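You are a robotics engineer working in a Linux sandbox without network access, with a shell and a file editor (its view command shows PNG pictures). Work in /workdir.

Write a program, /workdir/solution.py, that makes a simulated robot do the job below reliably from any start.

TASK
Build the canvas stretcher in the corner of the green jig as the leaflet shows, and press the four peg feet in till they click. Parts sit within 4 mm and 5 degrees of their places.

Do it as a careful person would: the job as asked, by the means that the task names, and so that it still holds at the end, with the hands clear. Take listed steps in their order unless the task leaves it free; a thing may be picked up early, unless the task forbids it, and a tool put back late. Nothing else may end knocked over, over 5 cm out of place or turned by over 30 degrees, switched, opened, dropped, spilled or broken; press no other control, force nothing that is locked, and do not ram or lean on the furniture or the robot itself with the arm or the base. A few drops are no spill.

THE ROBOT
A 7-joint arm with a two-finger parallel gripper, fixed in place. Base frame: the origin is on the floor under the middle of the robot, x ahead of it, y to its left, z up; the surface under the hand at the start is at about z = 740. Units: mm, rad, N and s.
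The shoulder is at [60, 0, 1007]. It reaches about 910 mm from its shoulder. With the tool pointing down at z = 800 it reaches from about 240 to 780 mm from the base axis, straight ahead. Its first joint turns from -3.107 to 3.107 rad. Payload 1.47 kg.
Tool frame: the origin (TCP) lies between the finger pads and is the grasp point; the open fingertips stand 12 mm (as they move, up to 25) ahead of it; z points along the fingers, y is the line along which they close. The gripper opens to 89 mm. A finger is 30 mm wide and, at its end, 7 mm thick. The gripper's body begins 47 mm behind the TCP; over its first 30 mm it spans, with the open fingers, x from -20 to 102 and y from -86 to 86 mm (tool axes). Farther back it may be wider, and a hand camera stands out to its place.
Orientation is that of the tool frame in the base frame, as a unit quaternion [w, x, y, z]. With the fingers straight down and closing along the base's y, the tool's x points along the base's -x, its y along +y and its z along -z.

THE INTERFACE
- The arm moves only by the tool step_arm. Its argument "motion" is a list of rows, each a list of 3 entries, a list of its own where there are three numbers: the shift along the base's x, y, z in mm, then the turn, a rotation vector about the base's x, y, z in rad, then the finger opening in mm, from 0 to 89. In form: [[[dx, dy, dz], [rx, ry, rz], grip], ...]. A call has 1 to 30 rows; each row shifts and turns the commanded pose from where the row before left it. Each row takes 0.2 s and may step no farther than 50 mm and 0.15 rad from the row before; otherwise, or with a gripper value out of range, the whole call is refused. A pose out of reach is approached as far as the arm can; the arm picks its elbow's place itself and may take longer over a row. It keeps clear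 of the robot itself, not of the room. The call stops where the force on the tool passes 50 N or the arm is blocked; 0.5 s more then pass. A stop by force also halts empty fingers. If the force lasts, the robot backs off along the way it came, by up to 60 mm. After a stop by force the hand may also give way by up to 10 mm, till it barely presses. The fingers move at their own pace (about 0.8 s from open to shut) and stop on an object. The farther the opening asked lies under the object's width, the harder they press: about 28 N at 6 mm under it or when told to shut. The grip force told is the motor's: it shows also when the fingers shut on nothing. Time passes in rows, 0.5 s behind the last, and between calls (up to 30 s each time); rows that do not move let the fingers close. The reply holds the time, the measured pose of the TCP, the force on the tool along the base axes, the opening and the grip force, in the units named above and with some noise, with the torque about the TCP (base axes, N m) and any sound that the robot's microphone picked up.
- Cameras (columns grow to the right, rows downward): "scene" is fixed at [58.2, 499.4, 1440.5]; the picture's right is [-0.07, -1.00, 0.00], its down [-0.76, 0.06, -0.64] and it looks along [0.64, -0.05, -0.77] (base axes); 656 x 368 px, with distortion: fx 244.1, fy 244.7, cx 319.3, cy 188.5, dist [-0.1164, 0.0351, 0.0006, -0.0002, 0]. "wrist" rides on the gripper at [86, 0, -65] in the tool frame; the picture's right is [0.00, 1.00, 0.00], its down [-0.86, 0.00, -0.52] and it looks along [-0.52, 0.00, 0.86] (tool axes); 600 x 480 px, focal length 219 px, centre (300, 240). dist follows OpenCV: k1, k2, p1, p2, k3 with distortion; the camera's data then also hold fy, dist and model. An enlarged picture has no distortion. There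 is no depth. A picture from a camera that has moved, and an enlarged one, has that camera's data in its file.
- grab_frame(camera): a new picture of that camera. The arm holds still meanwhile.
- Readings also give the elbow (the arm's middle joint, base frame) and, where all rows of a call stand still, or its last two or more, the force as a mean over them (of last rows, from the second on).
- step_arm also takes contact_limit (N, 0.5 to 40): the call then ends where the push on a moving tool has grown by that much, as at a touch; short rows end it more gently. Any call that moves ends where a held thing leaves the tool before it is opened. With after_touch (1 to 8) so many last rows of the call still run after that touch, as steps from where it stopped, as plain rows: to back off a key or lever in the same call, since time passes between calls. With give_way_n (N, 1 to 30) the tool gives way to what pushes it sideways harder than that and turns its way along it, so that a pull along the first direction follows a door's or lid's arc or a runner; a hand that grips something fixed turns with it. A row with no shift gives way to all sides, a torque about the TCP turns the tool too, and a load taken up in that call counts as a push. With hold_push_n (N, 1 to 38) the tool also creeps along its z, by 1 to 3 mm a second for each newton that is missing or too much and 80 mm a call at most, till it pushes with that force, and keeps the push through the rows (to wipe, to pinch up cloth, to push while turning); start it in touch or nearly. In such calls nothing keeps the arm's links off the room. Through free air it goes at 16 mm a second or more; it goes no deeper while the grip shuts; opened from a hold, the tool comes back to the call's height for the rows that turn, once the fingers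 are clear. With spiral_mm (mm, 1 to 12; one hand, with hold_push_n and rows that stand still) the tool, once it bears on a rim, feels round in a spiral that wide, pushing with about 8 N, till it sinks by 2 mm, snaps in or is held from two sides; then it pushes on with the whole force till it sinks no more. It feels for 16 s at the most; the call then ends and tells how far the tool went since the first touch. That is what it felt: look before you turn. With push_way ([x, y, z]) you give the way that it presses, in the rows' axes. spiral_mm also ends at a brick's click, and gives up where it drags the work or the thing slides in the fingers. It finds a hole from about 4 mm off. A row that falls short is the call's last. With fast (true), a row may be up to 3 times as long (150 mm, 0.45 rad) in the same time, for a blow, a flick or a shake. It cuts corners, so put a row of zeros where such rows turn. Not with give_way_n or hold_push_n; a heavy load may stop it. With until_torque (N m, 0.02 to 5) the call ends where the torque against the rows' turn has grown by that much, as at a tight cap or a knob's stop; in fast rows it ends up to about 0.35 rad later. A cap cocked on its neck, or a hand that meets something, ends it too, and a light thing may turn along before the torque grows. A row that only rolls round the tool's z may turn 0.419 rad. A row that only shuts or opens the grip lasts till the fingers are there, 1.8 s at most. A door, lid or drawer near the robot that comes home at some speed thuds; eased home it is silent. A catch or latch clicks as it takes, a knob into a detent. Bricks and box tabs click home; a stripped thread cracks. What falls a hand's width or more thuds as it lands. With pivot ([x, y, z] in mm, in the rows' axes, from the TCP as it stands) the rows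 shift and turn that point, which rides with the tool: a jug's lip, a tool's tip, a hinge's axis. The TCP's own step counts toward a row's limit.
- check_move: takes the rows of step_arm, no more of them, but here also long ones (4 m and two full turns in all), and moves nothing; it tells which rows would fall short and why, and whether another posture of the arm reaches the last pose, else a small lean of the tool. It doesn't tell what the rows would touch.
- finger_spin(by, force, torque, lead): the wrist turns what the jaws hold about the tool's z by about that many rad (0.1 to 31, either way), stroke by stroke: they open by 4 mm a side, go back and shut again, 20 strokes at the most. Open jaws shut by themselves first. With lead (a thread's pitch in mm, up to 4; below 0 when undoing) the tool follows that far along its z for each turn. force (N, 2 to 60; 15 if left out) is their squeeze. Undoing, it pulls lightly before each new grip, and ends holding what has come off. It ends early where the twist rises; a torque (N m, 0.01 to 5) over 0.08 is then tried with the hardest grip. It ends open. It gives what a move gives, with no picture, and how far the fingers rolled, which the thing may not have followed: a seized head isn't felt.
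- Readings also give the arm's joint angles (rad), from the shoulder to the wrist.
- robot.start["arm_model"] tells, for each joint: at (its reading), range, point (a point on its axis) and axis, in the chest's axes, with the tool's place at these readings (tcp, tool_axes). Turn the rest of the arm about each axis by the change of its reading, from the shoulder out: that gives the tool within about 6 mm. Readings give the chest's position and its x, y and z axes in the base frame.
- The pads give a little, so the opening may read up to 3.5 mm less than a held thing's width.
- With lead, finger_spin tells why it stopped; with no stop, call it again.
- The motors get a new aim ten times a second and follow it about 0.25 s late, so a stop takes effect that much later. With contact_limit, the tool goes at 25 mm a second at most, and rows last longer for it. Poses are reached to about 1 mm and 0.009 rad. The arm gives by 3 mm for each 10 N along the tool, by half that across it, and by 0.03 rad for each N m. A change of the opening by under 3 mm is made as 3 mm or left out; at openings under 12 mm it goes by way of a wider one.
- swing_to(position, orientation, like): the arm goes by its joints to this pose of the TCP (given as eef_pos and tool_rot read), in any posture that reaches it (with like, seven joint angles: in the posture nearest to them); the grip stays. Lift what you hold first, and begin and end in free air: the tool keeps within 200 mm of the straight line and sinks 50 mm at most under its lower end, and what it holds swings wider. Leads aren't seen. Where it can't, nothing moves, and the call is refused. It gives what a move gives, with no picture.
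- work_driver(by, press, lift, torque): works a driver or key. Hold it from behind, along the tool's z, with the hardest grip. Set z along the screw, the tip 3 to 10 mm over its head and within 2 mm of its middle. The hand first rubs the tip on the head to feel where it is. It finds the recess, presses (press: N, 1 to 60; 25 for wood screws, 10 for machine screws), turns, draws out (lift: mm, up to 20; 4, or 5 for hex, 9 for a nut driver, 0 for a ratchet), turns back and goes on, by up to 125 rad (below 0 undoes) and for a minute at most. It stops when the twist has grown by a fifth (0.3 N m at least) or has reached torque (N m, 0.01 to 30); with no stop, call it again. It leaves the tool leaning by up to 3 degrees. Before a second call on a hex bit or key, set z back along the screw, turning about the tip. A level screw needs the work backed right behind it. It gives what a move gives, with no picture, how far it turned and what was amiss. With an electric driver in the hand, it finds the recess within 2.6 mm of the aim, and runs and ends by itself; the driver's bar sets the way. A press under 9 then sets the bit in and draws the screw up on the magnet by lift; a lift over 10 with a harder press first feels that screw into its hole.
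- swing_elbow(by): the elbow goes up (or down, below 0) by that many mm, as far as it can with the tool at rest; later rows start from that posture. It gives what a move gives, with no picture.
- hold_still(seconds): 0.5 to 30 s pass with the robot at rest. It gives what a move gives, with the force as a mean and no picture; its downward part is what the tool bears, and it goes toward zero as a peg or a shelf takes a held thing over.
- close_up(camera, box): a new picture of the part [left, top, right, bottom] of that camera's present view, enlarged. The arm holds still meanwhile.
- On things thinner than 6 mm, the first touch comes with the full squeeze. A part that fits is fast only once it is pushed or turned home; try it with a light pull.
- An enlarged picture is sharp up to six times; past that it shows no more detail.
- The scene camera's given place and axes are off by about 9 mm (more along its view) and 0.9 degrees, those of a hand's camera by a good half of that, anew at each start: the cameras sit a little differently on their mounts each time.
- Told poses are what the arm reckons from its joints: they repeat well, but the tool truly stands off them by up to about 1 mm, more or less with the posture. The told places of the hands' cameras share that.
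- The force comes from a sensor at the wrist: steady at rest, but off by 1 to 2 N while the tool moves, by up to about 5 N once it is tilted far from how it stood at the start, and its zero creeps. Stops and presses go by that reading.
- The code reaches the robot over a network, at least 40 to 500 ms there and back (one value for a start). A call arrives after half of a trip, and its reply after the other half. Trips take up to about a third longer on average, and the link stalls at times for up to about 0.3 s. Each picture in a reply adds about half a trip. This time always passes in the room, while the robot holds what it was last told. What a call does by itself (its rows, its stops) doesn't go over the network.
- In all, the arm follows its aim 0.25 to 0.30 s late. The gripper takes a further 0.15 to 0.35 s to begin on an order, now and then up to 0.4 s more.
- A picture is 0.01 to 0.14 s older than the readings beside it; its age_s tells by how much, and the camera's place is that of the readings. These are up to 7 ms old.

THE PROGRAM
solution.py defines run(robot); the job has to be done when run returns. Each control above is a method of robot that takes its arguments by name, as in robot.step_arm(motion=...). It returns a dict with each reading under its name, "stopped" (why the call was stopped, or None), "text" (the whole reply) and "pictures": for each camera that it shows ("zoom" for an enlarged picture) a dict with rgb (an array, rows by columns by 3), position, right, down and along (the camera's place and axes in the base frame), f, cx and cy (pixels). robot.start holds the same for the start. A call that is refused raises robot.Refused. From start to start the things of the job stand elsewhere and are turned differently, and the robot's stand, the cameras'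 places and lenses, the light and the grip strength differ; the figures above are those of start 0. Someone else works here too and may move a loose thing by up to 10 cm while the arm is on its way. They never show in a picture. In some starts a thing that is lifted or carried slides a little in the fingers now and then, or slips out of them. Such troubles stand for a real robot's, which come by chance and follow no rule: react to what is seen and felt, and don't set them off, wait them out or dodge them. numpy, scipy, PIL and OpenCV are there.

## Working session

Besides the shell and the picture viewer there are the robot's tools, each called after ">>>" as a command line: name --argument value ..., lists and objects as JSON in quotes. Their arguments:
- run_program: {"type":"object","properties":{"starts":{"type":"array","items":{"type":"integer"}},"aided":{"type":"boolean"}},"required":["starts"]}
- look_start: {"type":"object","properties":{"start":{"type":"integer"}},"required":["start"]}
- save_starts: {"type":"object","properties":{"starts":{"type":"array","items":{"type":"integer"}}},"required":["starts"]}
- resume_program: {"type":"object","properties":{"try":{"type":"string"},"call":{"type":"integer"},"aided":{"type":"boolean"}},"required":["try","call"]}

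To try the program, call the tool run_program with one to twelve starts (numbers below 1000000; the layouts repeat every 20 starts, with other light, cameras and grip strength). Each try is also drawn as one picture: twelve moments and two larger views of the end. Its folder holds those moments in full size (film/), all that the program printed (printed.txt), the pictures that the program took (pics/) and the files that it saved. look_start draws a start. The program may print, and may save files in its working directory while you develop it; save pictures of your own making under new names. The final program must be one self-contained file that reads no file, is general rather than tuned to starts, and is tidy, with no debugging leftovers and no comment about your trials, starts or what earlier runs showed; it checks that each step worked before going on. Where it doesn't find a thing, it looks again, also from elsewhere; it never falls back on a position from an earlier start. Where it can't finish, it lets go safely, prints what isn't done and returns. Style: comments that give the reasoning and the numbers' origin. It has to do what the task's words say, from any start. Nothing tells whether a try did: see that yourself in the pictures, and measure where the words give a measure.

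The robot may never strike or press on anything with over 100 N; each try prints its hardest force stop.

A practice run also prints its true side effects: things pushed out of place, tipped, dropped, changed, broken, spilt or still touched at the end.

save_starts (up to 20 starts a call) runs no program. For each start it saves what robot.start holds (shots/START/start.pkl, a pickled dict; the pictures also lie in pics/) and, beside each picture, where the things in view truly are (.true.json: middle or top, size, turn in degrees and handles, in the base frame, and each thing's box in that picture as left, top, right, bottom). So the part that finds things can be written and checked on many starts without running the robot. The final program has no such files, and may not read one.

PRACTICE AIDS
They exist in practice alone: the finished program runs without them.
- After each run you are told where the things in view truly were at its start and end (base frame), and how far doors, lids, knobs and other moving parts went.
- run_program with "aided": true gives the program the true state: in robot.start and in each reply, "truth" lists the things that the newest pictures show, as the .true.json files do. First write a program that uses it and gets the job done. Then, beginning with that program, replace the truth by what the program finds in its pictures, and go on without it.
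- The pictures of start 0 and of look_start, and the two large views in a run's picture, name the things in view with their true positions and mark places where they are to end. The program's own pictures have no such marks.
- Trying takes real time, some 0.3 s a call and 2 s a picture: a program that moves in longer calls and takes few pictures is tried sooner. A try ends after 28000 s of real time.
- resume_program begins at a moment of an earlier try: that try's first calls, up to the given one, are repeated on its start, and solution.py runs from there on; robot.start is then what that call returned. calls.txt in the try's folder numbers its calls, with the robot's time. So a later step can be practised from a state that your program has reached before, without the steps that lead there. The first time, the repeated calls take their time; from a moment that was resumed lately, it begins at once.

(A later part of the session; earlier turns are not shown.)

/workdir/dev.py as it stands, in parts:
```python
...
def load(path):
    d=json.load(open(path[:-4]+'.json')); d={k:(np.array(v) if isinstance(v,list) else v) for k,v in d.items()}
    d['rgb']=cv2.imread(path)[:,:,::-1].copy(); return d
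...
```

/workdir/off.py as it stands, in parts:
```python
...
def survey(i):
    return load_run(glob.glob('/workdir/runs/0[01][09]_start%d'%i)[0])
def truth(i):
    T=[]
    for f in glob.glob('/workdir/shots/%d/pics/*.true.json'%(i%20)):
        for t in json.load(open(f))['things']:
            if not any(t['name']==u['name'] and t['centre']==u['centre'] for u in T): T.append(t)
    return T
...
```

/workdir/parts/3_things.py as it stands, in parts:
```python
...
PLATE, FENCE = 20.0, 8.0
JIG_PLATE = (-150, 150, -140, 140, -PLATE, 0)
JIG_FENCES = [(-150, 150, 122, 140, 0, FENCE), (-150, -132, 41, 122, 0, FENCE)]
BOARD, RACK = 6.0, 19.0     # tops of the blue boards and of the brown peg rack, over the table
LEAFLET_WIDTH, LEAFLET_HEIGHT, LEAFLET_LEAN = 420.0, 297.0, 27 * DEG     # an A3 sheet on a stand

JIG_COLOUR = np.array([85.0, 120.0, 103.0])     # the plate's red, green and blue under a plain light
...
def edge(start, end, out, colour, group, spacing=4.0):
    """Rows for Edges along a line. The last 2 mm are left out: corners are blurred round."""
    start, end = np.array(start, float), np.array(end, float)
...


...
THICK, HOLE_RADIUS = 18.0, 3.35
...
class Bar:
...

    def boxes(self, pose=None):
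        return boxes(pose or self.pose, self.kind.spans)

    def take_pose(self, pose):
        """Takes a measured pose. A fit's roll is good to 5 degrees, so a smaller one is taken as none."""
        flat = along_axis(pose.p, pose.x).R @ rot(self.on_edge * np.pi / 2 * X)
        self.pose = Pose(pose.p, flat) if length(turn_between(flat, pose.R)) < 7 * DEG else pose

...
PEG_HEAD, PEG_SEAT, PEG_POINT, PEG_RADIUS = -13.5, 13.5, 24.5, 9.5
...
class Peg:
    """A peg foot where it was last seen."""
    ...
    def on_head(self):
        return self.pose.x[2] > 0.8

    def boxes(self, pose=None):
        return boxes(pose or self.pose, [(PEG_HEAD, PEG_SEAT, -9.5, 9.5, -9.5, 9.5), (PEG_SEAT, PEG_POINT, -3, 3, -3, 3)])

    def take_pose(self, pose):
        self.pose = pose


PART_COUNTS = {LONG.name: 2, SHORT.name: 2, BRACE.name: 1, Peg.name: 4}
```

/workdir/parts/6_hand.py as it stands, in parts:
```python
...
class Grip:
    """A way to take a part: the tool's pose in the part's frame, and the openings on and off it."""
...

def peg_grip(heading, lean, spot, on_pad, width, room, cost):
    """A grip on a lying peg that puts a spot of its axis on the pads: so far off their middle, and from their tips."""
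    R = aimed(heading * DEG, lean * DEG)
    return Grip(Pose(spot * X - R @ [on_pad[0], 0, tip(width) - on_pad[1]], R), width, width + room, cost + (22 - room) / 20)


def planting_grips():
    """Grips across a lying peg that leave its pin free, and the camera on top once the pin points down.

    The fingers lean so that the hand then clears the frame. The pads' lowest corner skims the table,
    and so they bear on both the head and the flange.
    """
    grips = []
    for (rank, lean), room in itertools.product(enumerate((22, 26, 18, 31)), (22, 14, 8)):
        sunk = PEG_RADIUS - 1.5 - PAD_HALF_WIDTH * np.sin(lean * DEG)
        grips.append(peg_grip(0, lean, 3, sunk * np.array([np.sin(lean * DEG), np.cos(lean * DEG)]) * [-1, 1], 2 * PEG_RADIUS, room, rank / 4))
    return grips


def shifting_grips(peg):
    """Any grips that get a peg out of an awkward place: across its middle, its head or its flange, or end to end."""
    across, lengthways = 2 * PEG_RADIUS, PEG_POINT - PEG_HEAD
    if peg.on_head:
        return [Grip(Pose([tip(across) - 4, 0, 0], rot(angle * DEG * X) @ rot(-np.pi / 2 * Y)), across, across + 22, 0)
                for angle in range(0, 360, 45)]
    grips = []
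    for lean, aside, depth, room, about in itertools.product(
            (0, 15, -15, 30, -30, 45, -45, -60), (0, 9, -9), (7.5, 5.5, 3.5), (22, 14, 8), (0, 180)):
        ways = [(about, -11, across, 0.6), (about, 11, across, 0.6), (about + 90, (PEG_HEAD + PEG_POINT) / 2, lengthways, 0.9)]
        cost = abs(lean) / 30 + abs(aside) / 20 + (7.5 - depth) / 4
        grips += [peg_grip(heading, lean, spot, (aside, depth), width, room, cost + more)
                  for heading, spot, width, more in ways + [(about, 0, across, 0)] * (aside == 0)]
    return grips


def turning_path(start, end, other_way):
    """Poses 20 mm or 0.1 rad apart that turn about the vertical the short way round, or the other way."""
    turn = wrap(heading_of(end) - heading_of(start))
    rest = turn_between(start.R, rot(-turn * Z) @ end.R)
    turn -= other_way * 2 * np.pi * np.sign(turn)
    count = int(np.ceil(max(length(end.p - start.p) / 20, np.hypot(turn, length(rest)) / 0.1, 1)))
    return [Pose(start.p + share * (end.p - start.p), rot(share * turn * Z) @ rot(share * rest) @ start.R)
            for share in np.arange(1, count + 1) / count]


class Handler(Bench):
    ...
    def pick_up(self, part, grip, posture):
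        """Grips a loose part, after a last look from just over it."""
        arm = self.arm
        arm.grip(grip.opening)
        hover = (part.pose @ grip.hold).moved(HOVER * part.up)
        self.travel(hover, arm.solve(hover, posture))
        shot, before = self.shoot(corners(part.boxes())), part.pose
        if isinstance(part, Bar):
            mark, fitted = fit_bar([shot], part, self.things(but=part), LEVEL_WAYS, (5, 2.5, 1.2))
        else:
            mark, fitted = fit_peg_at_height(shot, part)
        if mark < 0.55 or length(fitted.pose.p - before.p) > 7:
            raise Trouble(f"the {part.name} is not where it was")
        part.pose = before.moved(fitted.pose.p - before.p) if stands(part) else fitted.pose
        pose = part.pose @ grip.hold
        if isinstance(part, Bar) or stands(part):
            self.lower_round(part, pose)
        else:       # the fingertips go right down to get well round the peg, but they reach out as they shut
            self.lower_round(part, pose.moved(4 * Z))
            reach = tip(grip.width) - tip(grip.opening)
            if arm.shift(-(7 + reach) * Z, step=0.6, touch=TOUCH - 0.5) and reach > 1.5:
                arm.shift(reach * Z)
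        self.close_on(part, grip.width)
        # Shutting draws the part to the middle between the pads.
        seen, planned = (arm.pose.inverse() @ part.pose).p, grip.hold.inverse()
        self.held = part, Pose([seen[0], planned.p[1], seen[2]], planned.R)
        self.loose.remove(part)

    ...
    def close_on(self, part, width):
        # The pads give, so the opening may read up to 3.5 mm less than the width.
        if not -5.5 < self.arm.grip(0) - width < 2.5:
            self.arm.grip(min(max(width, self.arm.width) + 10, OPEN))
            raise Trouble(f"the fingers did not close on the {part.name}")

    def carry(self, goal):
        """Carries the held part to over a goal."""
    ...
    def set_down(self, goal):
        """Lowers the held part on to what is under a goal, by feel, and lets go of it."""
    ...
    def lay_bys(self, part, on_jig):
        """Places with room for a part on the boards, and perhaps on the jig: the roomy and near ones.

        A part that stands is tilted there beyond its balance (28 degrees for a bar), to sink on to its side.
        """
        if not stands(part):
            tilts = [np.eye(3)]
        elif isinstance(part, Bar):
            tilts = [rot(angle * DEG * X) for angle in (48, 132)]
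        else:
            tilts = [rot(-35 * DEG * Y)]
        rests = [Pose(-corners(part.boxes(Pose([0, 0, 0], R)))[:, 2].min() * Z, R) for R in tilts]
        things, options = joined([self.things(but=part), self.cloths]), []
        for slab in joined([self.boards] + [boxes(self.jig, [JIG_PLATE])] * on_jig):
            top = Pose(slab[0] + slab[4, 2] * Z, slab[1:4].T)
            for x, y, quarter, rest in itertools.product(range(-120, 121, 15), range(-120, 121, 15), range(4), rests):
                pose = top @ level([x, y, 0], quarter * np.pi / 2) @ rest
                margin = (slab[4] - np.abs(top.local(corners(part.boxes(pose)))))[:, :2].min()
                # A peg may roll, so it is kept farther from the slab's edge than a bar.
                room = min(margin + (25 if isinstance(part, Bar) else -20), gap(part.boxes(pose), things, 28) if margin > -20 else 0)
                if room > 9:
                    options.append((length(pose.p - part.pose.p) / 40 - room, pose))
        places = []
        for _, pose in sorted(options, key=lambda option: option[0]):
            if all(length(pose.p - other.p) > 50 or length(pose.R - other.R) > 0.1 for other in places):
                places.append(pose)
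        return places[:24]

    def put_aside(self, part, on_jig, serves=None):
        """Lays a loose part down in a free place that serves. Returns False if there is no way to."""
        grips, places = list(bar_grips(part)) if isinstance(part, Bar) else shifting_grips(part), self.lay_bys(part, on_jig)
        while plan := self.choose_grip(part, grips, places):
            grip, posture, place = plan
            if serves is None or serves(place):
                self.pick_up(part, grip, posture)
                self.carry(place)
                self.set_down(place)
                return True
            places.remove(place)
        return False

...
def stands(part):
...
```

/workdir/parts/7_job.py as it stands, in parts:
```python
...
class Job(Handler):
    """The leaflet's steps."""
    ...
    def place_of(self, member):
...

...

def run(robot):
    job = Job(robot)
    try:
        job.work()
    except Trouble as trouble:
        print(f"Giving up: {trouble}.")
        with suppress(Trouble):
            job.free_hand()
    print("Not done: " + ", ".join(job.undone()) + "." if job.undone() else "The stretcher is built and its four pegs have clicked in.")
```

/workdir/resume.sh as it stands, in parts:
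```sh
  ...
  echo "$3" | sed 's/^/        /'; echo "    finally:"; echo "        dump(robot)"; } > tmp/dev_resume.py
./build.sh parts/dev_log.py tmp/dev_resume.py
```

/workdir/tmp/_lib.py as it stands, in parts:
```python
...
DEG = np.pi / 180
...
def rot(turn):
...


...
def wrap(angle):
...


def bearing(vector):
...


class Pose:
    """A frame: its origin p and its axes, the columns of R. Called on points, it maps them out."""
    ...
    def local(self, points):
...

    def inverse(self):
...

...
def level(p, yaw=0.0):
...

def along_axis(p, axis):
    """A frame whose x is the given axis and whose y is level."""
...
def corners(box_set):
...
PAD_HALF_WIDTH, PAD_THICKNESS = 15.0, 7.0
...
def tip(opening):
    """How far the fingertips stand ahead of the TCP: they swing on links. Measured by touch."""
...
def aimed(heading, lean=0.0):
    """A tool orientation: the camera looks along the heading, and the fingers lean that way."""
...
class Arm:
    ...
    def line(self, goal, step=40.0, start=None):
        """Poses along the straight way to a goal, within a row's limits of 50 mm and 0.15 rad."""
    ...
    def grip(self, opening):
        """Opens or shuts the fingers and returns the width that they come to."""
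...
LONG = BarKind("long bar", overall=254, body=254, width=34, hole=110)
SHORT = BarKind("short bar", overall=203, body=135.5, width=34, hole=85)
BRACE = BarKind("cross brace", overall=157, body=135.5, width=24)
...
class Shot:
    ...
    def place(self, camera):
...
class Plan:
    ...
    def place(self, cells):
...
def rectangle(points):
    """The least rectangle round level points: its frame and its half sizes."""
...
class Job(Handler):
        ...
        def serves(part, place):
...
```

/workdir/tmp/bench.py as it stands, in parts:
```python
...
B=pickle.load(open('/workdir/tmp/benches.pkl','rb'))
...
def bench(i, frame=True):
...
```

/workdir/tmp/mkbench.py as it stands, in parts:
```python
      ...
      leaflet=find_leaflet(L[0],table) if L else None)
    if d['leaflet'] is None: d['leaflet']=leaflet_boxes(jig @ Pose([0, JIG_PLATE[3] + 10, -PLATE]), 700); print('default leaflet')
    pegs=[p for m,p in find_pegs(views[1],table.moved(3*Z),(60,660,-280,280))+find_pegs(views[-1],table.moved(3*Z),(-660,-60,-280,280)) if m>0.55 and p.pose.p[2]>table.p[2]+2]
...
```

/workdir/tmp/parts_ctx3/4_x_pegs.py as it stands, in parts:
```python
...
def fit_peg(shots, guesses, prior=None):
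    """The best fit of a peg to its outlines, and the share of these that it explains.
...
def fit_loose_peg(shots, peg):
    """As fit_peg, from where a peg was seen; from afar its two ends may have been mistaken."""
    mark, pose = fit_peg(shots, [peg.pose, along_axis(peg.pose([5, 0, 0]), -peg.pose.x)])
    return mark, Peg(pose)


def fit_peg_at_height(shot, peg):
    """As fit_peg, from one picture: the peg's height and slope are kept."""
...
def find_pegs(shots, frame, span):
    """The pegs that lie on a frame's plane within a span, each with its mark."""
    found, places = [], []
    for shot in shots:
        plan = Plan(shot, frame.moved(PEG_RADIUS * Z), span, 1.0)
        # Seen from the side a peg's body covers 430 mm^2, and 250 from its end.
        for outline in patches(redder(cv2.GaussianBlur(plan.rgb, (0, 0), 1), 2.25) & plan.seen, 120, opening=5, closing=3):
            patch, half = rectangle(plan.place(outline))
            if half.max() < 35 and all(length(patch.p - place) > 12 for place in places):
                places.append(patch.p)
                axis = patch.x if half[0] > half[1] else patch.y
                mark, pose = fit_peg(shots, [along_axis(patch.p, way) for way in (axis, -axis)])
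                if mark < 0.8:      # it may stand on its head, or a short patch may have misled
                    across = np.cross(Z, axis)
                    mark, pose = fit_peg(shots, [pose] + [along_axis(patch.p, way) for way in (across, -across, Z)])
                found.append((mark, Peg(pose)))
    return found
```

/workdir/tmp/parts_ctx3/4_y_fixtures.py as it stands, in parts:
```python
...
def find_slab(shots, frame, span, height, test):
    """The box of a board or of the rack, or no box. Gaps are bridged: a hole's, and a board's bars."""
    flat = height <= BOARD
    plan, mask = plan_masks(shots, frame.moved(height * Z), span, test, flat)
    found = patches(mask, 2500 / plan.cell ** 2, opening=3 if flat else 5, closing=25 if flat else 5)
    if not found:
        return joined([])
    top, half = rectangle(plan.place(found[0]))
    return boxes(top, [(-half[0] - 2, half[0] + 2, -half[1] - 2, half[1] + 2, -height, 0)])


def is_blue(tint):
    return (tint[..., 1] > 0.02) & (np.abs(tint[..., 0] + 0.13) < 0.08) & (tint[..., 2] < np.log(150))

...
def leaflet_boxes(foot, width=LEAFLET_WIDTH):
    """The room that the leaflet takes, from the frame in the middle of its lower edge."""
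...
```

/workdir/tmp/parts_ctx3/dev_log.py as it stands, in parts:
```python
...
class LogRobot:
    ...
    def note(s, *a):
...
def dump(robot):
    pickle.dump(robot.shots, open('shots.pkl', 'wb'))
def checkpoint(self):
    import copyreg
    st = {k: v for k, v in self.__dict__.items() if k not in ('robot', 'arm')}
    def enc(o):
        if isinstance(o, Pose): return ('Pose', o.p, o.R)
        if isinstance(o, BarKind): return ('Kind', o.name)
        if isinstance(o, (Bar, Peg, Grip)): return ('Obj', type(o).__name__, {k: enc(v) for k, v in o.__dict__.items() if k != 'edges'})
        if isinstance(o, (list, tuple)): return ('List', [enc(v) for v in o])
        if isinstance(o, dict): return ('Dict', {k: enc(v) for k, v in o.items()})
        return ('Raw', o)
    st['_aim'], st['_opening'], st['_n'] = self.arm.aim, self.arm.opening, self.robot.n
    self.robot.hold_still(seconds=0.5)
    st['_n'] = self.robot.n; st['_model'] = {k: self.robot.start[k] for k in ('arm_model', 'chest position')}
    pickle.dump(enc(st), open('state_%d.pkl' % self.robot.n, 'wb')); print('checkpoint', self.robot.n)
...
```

```bash
cd /workdir && cat > tmp/s4.py <<'EOF'
from bench import *
for i in range(20):
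    d=B[i]; jig=Pose(*d['jig'])
    def span(b): c=jig.local(corners(b[None])); return np.r_[c[:,0].min(),c[:,0].max(),c[:,1].min(),c[:,1].max()].round().astype(int).tolist()
    t=[t for t in truth(i) if t['name']=='short bar board']
    print(i,'rack',span(d['rack'][0]),'boards',span(d['boards'][0]),span(d['boards'][1]), t and (jig.local(np.array(t[0]['centre'])).round()[:2],t[0]['size'],round(t[0]['yaw']-bearing(jig.x)/DEG)))
EOF
./py tmp/s4.py
```

```text
0 rack [341, 371, -110, 110] boards [195, 385, -118, 120] [-381, -149, -153, 142] (array([291.,   1.]), [190.0, 240.0, 19.0], 0)
1 rack [343, 369, -108, 112] boards [197, 385, -120, 120] [-411, -217, -144, 140] (array([290.,  -0.]), [190.0, 240.0, 19.0], 0)
2 rack [341, 369, -108, 112] boards [195, 383, -118, 120] [-396, -193, -151, 138] (array([289.,   1.]), [190.0, 240.0, 19.0], 0)
3 rack [341, 369, -110, 110] boards [195, 385, -120, 120] [-388, -195, -142, 140] (array([289.,   2.]), [190.0, 240.0, 19.0], 0)
4 rack [341, 369, -110, 110] boards [195, 385, -120, 120] [-377, -153, -177, 117] (array([288.,   2.]), [190.0, 240.0, 19.0], 0)
5 rack [341, 369, -110, 110] boards [195, 383, -120, 120] [-396, -188, -150, 143] []
6 rack [341, 369, -110, 112] boards [195, 385, -118, 120] [-381, -187, -161, 122] (array([289.,   0.]), [190.0, 240.0, 19.0], 0)
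7 rack [341, 369, -110, 112] boards [195, 385, -118, 120] [-404, -194, -151, 143] (array([291.,   1.]), [190.0, 240.0, 19.0], 0)
8 rack [341, 369, -110, 112] boards [195, 385, -118, 120] [-384, -196, -140, 138] (array([291.,   1.]), [190.0, 240.0, 19.0], 0)
9 rack [341, 369, -110, 110] boards [195, 385, -120, 120] [-384, -196, -140, 138] []
10 rack [341, 371, -110, 112] boards [195, 385, -118, 120] [-393, -193, -149, 139] []
11 rack [341, 373, -110, 110] boards [195, 385, -120, 120] [-393, -194, -162, 124] (array([290.,   0.]), [190.0, 240.0, 19.0], 0)
12 rack [343, 369, -110, 112] boards [195, 385, -120, 122] [-409, -189, -152, 148] []
13 rack [341, 369, -110, 110] boards [195, 385, -118, 120] [-391, -198, -157, 127] (array([290.,   1.]), [190.0, 240.0, 19.0], 0)
14 rack [341, 369, -110, 112] boards [195, 385, -118, 120] [-384, -196, -140, 140] []
15 rack [341, 369, -110, 112] boards [195, 383, -118, 120] [-384, -210, -140, 140] (array([289.,   2.]), [190.0, 240.0, 19.0], 0)
16 rack [340, 370, -110, 110] boards [195, 385, -120, 120] [-416, -222, -145, 138] (array([290.,   1.]), [190.0, 240.0, 19.0], 0)
17 rack [343, 369, -108, 112] boards [195, 385, -118, 122] [-435, -222, -167, 128] (array([290.,   1.]), [190.0, 240.0, 19.0], 0)
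18 rack [341, 369, -108, 112] boards [195, 383, -118, 120] [-384, -196, -140, 138] (array([290.,  -0.]), [190.0, 240.0, 19.0], 0)
19 rack [341, 369, -108, 110] boards [197, 385, -118, 120] [-386, -170, -184, 115] (array([292.,   1.]), [190.0, 240.0, 19.0], 0)
```

```bash
cd /workdir && python3 - <<'EOF'
def sub(path, old, new):
    s=open(path).read(); assert s.count(old)==1, (path, old, s.count(old)); open(path,'w').write(s.replace(old,new))
s=open('parts/6_hand.py').read()
a=s.index('def shifting_grips('); b=s.index('def turning_path')
s=s[:a]+'''def shifting_grips(peg):
    """Any grips that get a peg out of an awkward place, such as against the rack or over a board's edge."""
    across = 2 * PEG_RADIUS
    if peg.on_head:
        return [Grip(Pose([tip(across) - 4, 0, 0], rot(angle * DEG * X) @ rot(-np.pi / 2 * Y)), across, across + 22, 0)
                for angle in range(0, 360, 45)]
    # Heading, spot, width, how far aside the pads may stand, and cost: across the middle, the head
    # or the flange; end to end; and aslant, from the head's rim to the flange's on the other side.
    ways = [(0, 0, across, 0, 0.0), (0, -11, across, 11.5, 0.6), (0, 11, across, 11.5, 0.6),
            (90, (PEG_HEAD + PEG_POINT) / 2, PEG_POINT - PEG_HEAD, 11.5, 0.9), (45, 1, 34, 8, 1.5), (-45, 1, 34, 8, 1.5)]
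    return [peg_grip(heading + about, lean, spot, (aside, depth), width, room, cost + abs(lean) / 30 + abs(aside) / 15 + (7.5 - depth) / 4)
            for (heading, spot, width, most, cost), about, lean, aside, depth, room in itertools.product(
                ways, (0, 180), (0, 15, -15, 30, -30, -45, -60), (0, 8, -8, 11.5, -11.5), (7.5, 5.5, 3.8), (22, 10))
            if abs(aside) <= most]


'''+s[b:]
open('parts/6_hand.py','w').write(s)
sub('parts/6_hand.py','''        if not -5.5 < self.arm.grip(0) - width < 2.5:
''','''        least = 2 * PEG_RADIUS if isinstance(part, Peg) else width      # a peg taken aslant may turn straight
        if not least - 5.5 < self.arm.grip(0) < width + 2.5:
''')
sub('parts/4_y_fixtures.py','''    top, half = rectangle(plan.place(found[0]))
    return boxes(top, [(-half[0] - 2, half[0] + 2, -half[1] - 2, half[1] + 2, -height, 0)])
''','''    top, half = rectangle(plan.place(found[0]))
    half = half + plan.cell      # the outline runs through cells that lie well inside
    if not flat:
        half[half.argmin()] = RACK_WIDTH / 2
    return boxes(top, [(-half[0], half[0], -half[1], half[1], -height, 0)])
''')
sub('parts/3_things.py','''BOARD, RACK = 6.0, 19.0     # tops of the blue boards and of the brown peg rack, over the table
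''','''BOARD, RACK = 6.0, 19.0     # tops of the blue boards and of the brown peg rack, over the table
RACK_WIDTH = 26.0
''')
sub('parts/4_x_pegs.py','''    mark, pose = fit_peg(shots, [peg.pose, along_axis(peg.pose([5, 0, 0]), -peg.pose.x)])
    return mark, Peg(pose)
''','''    mark, pose = fit_peg(shots, [peg.pose, along_axis(peg.pose([5, 0, 0]), -peg.pose.x)])
    if mark < 0.8:      # it may have turned, or stand on its head
        mark, pose = fit_peg(shots, [pose] + [along_axis(peg.pose.p, way) for way in (peg.pose.y, -peg.pose.y, Z)])
    return mark, Peg(pose)
''')
sub('parts/4_x_pegs.py','''                axis = patch.x if half[0] > half[1] else patch.y
                mark, pose = fit_peg(shots, [along_axis(patch.p, way) for way in (axis, -axis)])
                if mark < 0.8:      # it may stand on its head, or a short patch may have misled
                    across = np.cross(Z, axis)
                    mark, pose = fit_peg(shots, [pose] + [along_axis(patch.p, way) for way in (across, -across, Z)])
                found.append((mark, Peg(pose)))
''','''                found.append(fit_loose_peg(shots, Peg(along_axis(patch.p, patch.x if half[0] > half[1] else patch.y))))
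''')
s=open('tmp/mkbench.py').read()
s=s.replace("leaflet_boxes(jig @ Pose([0, JIG_PLATE[3] + 10, -PLATE]), 700)","leaflet_boxes(jig @ Pose([0, JIG_PLATE[3] + 40, -PLATE]), 460)")
open('tmp/mkbench.py','w').write(s)
EOF
export OMP_NUM_THREADS=1 OPENBLAS_NUM_THREADS=1; ./py tmp/mkbench.py | cut -c1-12 | tr '\n' ';'; (timeout 480 ./py tmp/s1.py 0 1 2 3 4 5 6 7 8 9 > tmp/o1.txt 2>&1 &) ; sleep 2; timeout 480 ./py tmp/s1.py 10 11 12 13 14 15 16 17 18 19 > tmp/o2.txt 2>&1; sleep 15; echo; cat tmp/o1.txt tmp/o2.txt | sed 's/->\[[^]]*\]//g'
```

```text
0 4 5 2 1 [[;1 4 5 2 1 [[;2 4 5 2 1 [[;3 4 5 2 1 [[;4 4 5 2 1 [[;5 4 5 2 1 [[;6 4 5 2 1 [[;7 4 5 2 1 [[;8 4 5 2 1 [[;default leaf;9 4 5 2 1 [[;10 4 5 2 1 [;default leaf;11 4 5 2 1 [;12 4 5 2 1 [;13 4 5 2 1 [;14 4 5 2 1 [;15 4 5 2 1 [;16 4 5 2 1 [;17 4 5 2 1 [;18 4 5 2 1 [;19 4 5 2 1 [;
0 D | R w38/60 lean15 tips(6,-1,-5) c1.9  9s | D | R w38/60 lean3 tips(6,12,-8) c1.7  3s | D | R w19/41 lean8 tips(0,0,-6) c0.5  3s | D
1 D | R w34/56 lean21 tips(-5,6,1) c4.0  4s | D | R w19/41 lean14 tips(10,0,-4) c2.0  6s | D | D
2 D | R w38/60 lean15 tips(6,-1,-5) c1.9  10s | D | D | D
3 D | D | D | D
4 D | R w38/60 lean9 tips(6,8,-6) c1.9  2s | D | D | D
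5 D | R w19/41 lean6 tips(0,0,-6) c0.5  2s | D | R w38/60 lean5 tips(6,0,-8) c0.9  2s | D | D
6 R w38/60 lean15 tips(6,-1,-5) c1.9  10s | D | D | D | FAIL
7 D | R w19/41 lean2 tips(0,0,-8) c0.0  3s | D | D | D
8 R w19/41 lean11 tips(-1,0,-4) c1.4  6s | D | D | D | R w19/41 lean14 tips(10,0,-4) c2.0  36s | D
10 D | R w38/60 lean30 tips(5,-11,-2) c2.4  13s | D | R w38/60 lean23 tips(6,-12,-1) c3.1  4s | D | R w19/41 lean1 tips(0,0,-8) c0.0  10s | D
11 D | R w38/60 lean3 tips(5,-12,-8) c1.7  2s | D | D | D
12 R w38/60 lean2 tips(6,8,-8) c1.4  2s | D | D | R w19/41 lean7 tips(0,0,-6) c0.5  7s | D | FAIL
13 D | R w38/60 lean16 tips(6,1,-5) c1.9  8s | D | D | D
14 D | D | D | D
15 D | R w38/60 lean15 tips(6,-1,-5) c1.9  12s | D | D | D
16 D | R w19/41 lean3 tips(22,0,-8) c1.4  2s | D | R w38/60 lean20 tips(6,0,-4) c1.8  4s | D | D
17 D | D | D | FAIL
18 R w19/41 lean4 tips(11,0,-8) c0.6  3s | D | D | D | D
19 D | R w38/60 lean7 tips(6,12,-6) c2.2  2s | D | D | D
```

```bash
cd /workdir && python3 - <<'EOF'
def sub(path, old, new):
    s=open(path).read(); assert s.count(old)==1, (path, old, s.count(old)); open(path,'w').write(s.replace(old,new))
sub('parts/6_hand.py','''def peg_grip(heading, lean, spot, on_pad, width, room, cost):
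    """A grip on a lying peg that puts a spot of its axis on the pads: so far off their middle, and from their tips."""
    R = aimed(heading * DEG, lean * DEG)
''','''def peg_grip(R, spot, on_pad, width, room, cost):
    """A grip on a lying peg that puts a spot of its axis on the pads: so far off their middle, and from their tips."""
''')
sub('parts/6_hand.py','''        sunk = PEG_RADIUS - 1.5 - PAD_HALF_WIDTH * np.sin(lean * DEG)
        grips.append(peg_grip(0, lean, 3, sunk * np.array([np.sin(lean * DEG), np.cos(lean * DEG)]) * [-1, 1], 2 * PEG_RADIUS, room, rank / 4))
''','''        R = aimed(0, lean * DEG)
        over_tips = (PEG_RADIUS - 1.5 - PAD_HALF_WIDTH * np.sin(lean * DEG)) * Z @ R
        grips.append(peg_grip(R, 3, (over_tips[0], -over_tips[2]), 2 * PEG_RADIUS, room, rank / 4))
''')
sub('parts/6_hand.py','''    return [peg_grip(heading + about, lean, spot, (aside, depth), width, room, cost + abs(lean) / 30 + abs(aside) / 15 + (7.5 - depth) / 4)
''','''    # However the peg slopes, the fingers close along a level line.
    return [peg_grip(peg.slope.T @ aimed((heading + about) * DEG, lean * DEG), spot, (aside, depth), width, room,
                     cost + abs(lean) / 30 + abs(aside) / 15 + (7.5 - depth) / 4)
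''')
sub('parts/3_things.py','''        return self.pose.x[2] > 0.8
''','''        return self.pose.x[2] > 0.8

    @property
    def slope(self):
        """The turn that takes it from lying level to how it lies."""
        return rot(-np.arcsin(np.clip(self.pose.x[2], -1, 1)) * Y)

    def at_rest(self, pose):
        """Where it comes to lie when it is let go on a floor at a pose."""
        return level([*pose.p[:2], corners(self.boxes(pose))[:, 2].min() + PEG_RADIUS], bearing(pose.x))
''')
sub('parts/3_things.py','''    def boxes(self, pose=None):
        return boxes(pose or self.pose, self.kind.spans)
''','''    def boxes(self, pose=None):
        return boxes(pose or self.pose, self.kind.spans)

    def at_rest(self, pose):
        """Where it comes to lie when it is let go on a floor at a pose."""
        return level([*pose.p[:2], corners(self.boxes(pose))[:, 2].min() + THICK / 2], bearing(pose.x))
''')
sub('parts/6_hand.py','''        if not stands(part):
            tilts = [np.eye(3)]
        elif isinstance(part, Bar):
            tilts = [rot(angle * DEG * X) for angle in (48, 132)]
        else:
            tilts = [rot(-35 * DEG * Y)]
''','''        if isinstance(part, Bar):
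            tilts = [rot(angle * DEG * X) for angle in ((48, 132) if part.on_edge else (0,))]
        else:
            tilts = [rot(-35 * DEG * Y) if part.on_head else part.slope if abs(part.pose.x[2]) < 0.5 else np.eye(3)]
''')
sub('parts/6_hand.py','''            if serves is None or serves(place):
                self.pick_up(part, grip, posture)
                self.carry(place)
                self.set_down(place)
                return True
''','''            if serves is None or serves(part.at_rest(place)):
                stood = stands(part)
                self.pick_up(part, grip, posture)
                self.carry(place)
                self.set_down(place)
                part.pose = part.at_rest(place)
                if stood:
                    self.survey()
                return True
''')
EOF
./py -c "
from off import *
for g in planting_grips()[:4:3]: print(g.hold.inverse().p.round(2), g.hold([0,0,tip(19)]).round(2))"
sed -i 's/def set_down(g): b.part.pose=g; b.info+=.*/def set_down(g): pass/' tmp/s1.py
export OMP_NUM_THREADS=1 OPENBLAS_NUM_THREADS=1; (timeout 480 ./py tmp/s1.py 6 1 0 2 4 5 7 8 9 > tmp/o1.txt 2>&1 &) ; sleep 2; timeout 480 ./py tmp/s1.py 12 17 10 11 13 15 16 18 19 > tmp/o2.txt 2>&1; sleep 45; echo; cat tmp/o1.txt tmp/o2.txt | sed 's/ | D//g'
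```

```text
[ 1.89  0.   21.96] [ 3.    0.   -2.38]
[ 2.07  0.   22.7 ] [ 3.    0.   -1.42]

6 R w38/60 lean15 tips(5,-1,-5) c1.9 10s | R w34/56 lean0 tips(-7,6,-5) c2.0 3s
1 D | R w38/60 lean0 tips(3,0,-7) c0.9 2s | R w19/41 lean15 tips(9,0,-5) c1.6 5s
/workdir/tmp/s1.py:6: RuntimeWarning: invalid value encountered in arccos
  b.info='w%d/%d lean%d tips(%.0f,%.0f,%.0f) c%.1f'%(grip.width,grip.opening,round(np.degrees(np.arccos(-(part.pose@h).z[2]))),*c,grip.cost); b.part=part
Traceback (most recent call last):
  File "/workdir/tmp/s1.py", line 13, in <module>
    while not b.fetch(Peg.name,lambda _:planting_grips(),goals_of(b,foot),9.0): out.append('R '+b.info+' %.0fs'%(time.time()-t))
              ~~~~~~~^^^^^^^^^^^^^^^^^^^^^^^^^^^^^^^^^^^^^^^^^^^^^^^^^^^^^^^^^
  File "/workdir/tmp/_lib.py", line 1794, in fetch
    if self.put_aside(part, on_jig=True, serves=None if stands(part) else partial(serves, part)):
       ~~~~~~~~~~~~~~^^^^^^^^^^^^^^^^^^^^^^^^^^^^^^^^^^^^^^^^^^^^^^^^^^^^^^^^^^^^^^^^^^^^^^^^^^^
  File "/workdir/tmp/_lib.py", line 1633, in put_aside
    self.pick_up(part, grip, posture)
    ~~~~~~~~~~~~^^^^^^^^^^^^^^^^^^^^^
  File "/workdir/tmp/s1.py", line 6, in pick_up
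    b.info='w%d/%d lean%d tips(%.0f,%.0f,%.0f) c%.1f'%(grip.width,grip.opening,round(np.degrees(np.arccos(-(part.pose@h).z[2]))),*c,grip.cost); b.part=part
                                                                               ~~~~~^^^^^^^^^^^^^^^^^^^^^^^^^^^^^^^^^^^^^^^^^^^^
ValueError: cannot convert float NaN to integer
12 R w38/60 lean0 tips(5,0,-5) c1.4 3s | R w34/56 lean0 tips(-7,6,-5) c2.0 3s | R w19/41 lean0 tips(-1,0,-7) c0.0 5s
17 D | R w34/56 lean0 tips(9,-6,-6) c2.0 3s
10 D | R w38/60 lean30 tips(5,-11,-2) c2.4 17s | R w34/56 lean15 tips(-7,-7,-3) c2.5 18s | R w19/41 lean0 tips(-0,0,-7) c0.0 10s
11 D | R w38/60 lean0 tips(5,-12,-7) c1.7 4s
13 D | R w38/60 lean15 tips(5,2,-7) c1.4 6s
15 D | R w38/60 lean15 tips(6,-1,-5) c1.9 9s
16 D | R w19/41 lean0 tips(23,0,-7) c1.4 2s | R w38/60 lean0 tips(3,0,-7) c0.9 3s
18 R w19/41 lean0 tips(-1,0,-7) c0.0 4s
/workdir/tmp/s1.py:6: RuntimeWarning: invalid value encountered in arccos
  b.info='w%d/%d lean%d tips(%.0f,%.0f,%.0f) c%.1f'%(grip.width,grip.opening,round(np.degrees(np.arccos(-(part.pose@h).z[2]))),*c,grip.cost); b.part=part
Traceback (most recent call last):
  File "/workdir/tmp/s1.py", line 13, in <module>
    while not b.fetch(Peg.name,lambda _:planting_grips(),goals_of(b,foot),9.0): out.append('R '+b.info+' %.0fs'%(time.time()-t))
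              ~~~~~~~^^^^^^^^^^^^^^^^^^^^^^^^^^^^^^^^^^^^^^^^^^^^^^^^^^^^^^^^^
  File "/workdir/tmp/_lib.py", line 1794, in fetch
    if self.put_aside(part, on_jig=True, serves=None if stands(part) else partial(serves, part)):
       ~~~~~~~~~~~~~~^^^^^^^^^^^^^^^^^^^^^^^^^^^^^^^^^^^^^^^^^^^^^^^^^^^^^^^^^^^^^^^^^^^^^^^^^^^
  File "/workdir/tmp/_lib.py", line 1633, in put_aside
    self.pick_up(part, grip, posture)
    ~~~~~~~~~~~~^^^^^^^^^^^^^^^^^^^^^
  File "/workdir/tmp/s1.py", line 6, in pick_up
    b.info='w%d/%d lean%d tips(%.0f,%.0f,%.0f) c%.1f'%(grip.width,grip.opening,round(np.degrees(np.arccos(-(part.pose@h).z[2]))),*c,grip.cost); b.part=part
                                                                               ~~~~~^^^^^^^^^^^^^^^^^^^^^^^^^^^^^^^^^^^^^^^^^^^^
ValueError: cannot convert float NaN to integer
```

```bash
cd /workdir && wc -l parts/[1-9]*.py && ls runs/018*/ | head -20 && python3 - <<'EOF'
s=open('parts/dev_log.py').read()
a=s.index('def checkpoint(self):')
s=s[:a]+'''import io as _io
class _P(pickle.Pickler):
    def persistent_id(s, o):
        if isinstance(o, BarKind): return ('kind', o.name)
        if isinstance(o, type) and globals().get(o.__name__) is o and o is not Rotation and o is not partial: return ('class', o.__name__)
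        if isinstance(o, Edges):
            for k in (LONG, SHORT, BRACE):
                for a in ('flat', 'on_edge'):
                    if getattr(k, a) is o: return ('edges', k.name, a)
class _U(pickle.Unpickler):
    def persistent_load(s, t):
        K = {k.name: k for k in (LONG, SHORT, BRACE)}
        return K[t[1]] if t[0] == 'kind' else globals()[t[1]] if t[0] == 'class' else getattr(K[t[1]], t[2])
def checkpoint(self, what=''):
    self.robot.hold_still(seconds=0.5)
    st = {k: v for k, v in self.__dict__.items() if k not in ('robot', 'arm')}
    st['_aim'], st['_opening'], st['_n'] = self.arm.aim, self.arm.opening, self.robot.n
    st['_model'] = {k: self.robot.start[k] for k in ('arm_model', 'chest position')}
    with open('state_%d.pkl' % self.robot.n, 'wb') as f: _P(f).dump(st)
    self.robot.note('## CHECKPOINT', self.robot.n, what)
def restore(robot, blob):
    import base64
    st = _U(_io.BytesIO(base64.b64decode(blob))).load()
    robot.start = {**st.pop('_model'), **robot.start}
    b = Job(robot); b.arm.aim, b.arm.opening, robot.n = st.pop('_aim'), st.pop('_opening'), st.pop('_n')
    b.__dict__.update(st)
    return b
def _where(b, p):
    return '%s%s/%d%s' % (p.name[:5], b.jig.local(p.pose.p).round(1).tolist(), round(wrap(bearing(p.pose.x) - bearing(b.jig.x)) / DEG), ' STANDS' if stands(p) else '')
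def _hook(cls, name, after=None, before=None):
    f = getattr(cls, name)
    def g(self, *a, **k):
        if before: self.robot.note('##', name, before(self, *a, **k))
        t = _time.process_time()
        try: r = f(self, *a, **k)
        except Trouble as e:
            if not getattr(e, 'noted', 0): e.noted = 1; self.robot.note('## TROUBLE in', name, e)
            raise
        if after: self.robot.note('##', name, after(self, r, *a, **k), '(%.0fs)' % (_time.process_time() - t) if _time.process_time() - t > 8 else '')
        return r
    setattr(cls, name, g)
def _misses(b):
    out = []
    for m in b.members:
        if m.bar:
            ends = np.outer((-1, 1), X) * (m.kind.hole or m.kind.half)
            e = ((m.bar.pose(ends) - b.place_of(m)(ends)) @ b.jig.R)[:, :2]
            out.append('%s%s' % ('*' if m.home else '', ','.join('%.1f' % v for v in e.T.ravel())))
    return ' | '.join(out) + '  jig %s %.2f' % (b.jig.p[:2].round(1), bearing(b.jig.x) / DEG)
_hook(Job, 'set_up', lambda b, r: '%s %.2f mount %s' % (b.jig.p.round(1), bearing(b.jig.x) / DEG, b.mount.round(1)))
_hook(Job, 'survey', lambda b, r: ' '.join(_where(b, p) for p in b.loose))
_hook(Job, 'inspect', lambda b, r, p: _where(b, p))
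_hook(Job, 'check_frame', lambda b, r: _misses(b))
_hook(Job, 'pick_up', before=lambda b, p, g, q: '%s w%d/%d cost %.1f hold %s lean %.0f' % (_where(b, p), g.width, g.opening, g.cost, g.hold.p.round(), np.degrees(np.arccos(min(1, -(p.pose @ g.hold).z[2])))))
_hook(Job, 'measure_held_bar', lambda b, r: '%s %s' % (b.held[1].p.round(1), b.held[1].x.round(3)), lambda b: '%s %s' % (b.held[1].p.round(1), b.held[1].x.round(3)))
_hook(Job, 'slide', lambda b, r, m: 'bias %.2f %.2f' % (m.bias.p[1], bearing(m.bias.x) / DEG), lambda b, m: m.name)
_hook(Job, '_aim_peg', lambda b, r, h: 'in hand %s %s hole off %s' % (b.held[1].p.round(1), b.held[1].x.round(2), ((r @ b.held[1])([PEG_POINT, 0, 0]) - h).round(1)))
for _n in ('put_aside', 'carry', 'set_down', 'press', 'plant', 'bring'): _hook(Job, _n, before=lambda b, *a, **k: getattr(a[0], 'name', ''))
_next = Job.next_step
def _next_step(self):
    checkpoint(self)
    return _next(self)
Job.next_step = _next_step
_run = run
'''
open('parts/dev_log.py','w').write(s)
open('parts/dev_run.py','w').write('''def run(robot):
    robot = LogRobot(robot)
    try:
        _run(robot)
    finally:
        dump(robot); print('calls', robot.n)
''')
EOF
./build.sh parts/dev_log.py parts/dev_run.py; python3 lint.py u
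```

```text
   153 parts/1_geom.py
   227 parts/2_arm.py
   174 parts/3_things.py
   217 parts/4_vision.py
   120 parts/4_wood.py
   113 parts/4_x_pegs.py
    73 parts/4_y_fixtures.py
   289 parts/5_bench.py
   304 parts/6_hand.py
   302 parts/7_job.py
  1972 total
calls.txt
film
film.png
log.txt
pics
printed.txt
shots.pkl
solution.py
state_379.pkl
state_402.pkl
unused ['FENCE_ON_GREEN', 'os', 'restore'] ['on_plane', 'persistent_id', 'persistent_load'] ['noted']
```

>>> run_program --starts '[0]'

```text
start 0: the program ran to its end; ended at 1831 s after 1107 calls; force stops 0; side effects: none; picture: runs/019_start0/film.png
truly, at the start (base frame, mm): long bar middle [172.0, 597.0, 755.0], turned -131.0 degrees; long bar middle [271.0, 517.0, 755.0], turned -131.0 degrees; cross brace middle [207.0, 541.0, 755.0], turned -131.0 degrees; short bar middle [582.0, 209.0, 755.0], turned -135.0 degrees; short bar middle [553.0, 92.0, 755.0], turned -128.0 degrees; peg foot middle [559.0, -9.0, 749.0], turned 0.0 degrees; peg foot middle [654.0, 60.0, 755.0], turned 54.0 degrees; peg foot middle [716.0, 296.0, 749.0], turned -76.0 degrees; peg foot middle [771.0, 242.0, 749.0], turned -43.0 degrees; corner jig middle [421.0, 364.0, 754.0], turned -45.0 degrees; short bar board middle [626.0, 159.0, 749.0], turned -45.0 degrees
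truly, at the end (base frame, mm): long bar middle [371.0, 321.0, 769.0], turned 135.0 degrees; long bar middle [491.0, 441.0, 769.0], turned -45.0 degrees; cross brace middle [432.0, 382.0, 769.0], turned -135.0 degrees; short bar middle [354.0, 460.0, 769.0], turned -135.0 degrees; short bar middle [509.0, 303.0, 769.0], turned -135.0 degrees; peg foot middle [449.0, 243.0, 785.0], turned -76.0 degrees; peg foot middle [294.0, 399.0, 785.0], turned 117.0 degrees; peg foot middle [413.0, 519.0, 785.0], turned 45.0 degrees; peg foot middle [569.0, 364.0, 785.0], turned -54.0 degrees; corner jig middle [421.0, 365.0, 754.0], turned -45.0 degrees; long bar board middle [222.0, 557.0, 743.0], turned -41.0 degrees; short bar board middle [635.0, 158.0, 749.0], turned -45.0 degrees; stretcher leaflet middle [724.0, 499.0, 873.0], turned -47.0 degrees
Looking again: stopped in row 23: the held thing left the tool; the commanded pose is now the measured one.
Looking again: the short bar is not where it was.
Looking again: the far left peg does not find its hole.
Looking again: row 6 (row 6: the arm is stretched; short by 2.0 mm and 0.052 rad).
Looking again: row 7 (row 7: the arm is stretched; short by 2.0 mm and 0.07 rad).
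Looking again: the far right peg does not find its hole.
Looking again: the far right peg does not find its hole.
Looking again: the near right peg does not find its hole.
The stretcher is built and its four pegs have clicked in.
calls 1107
```

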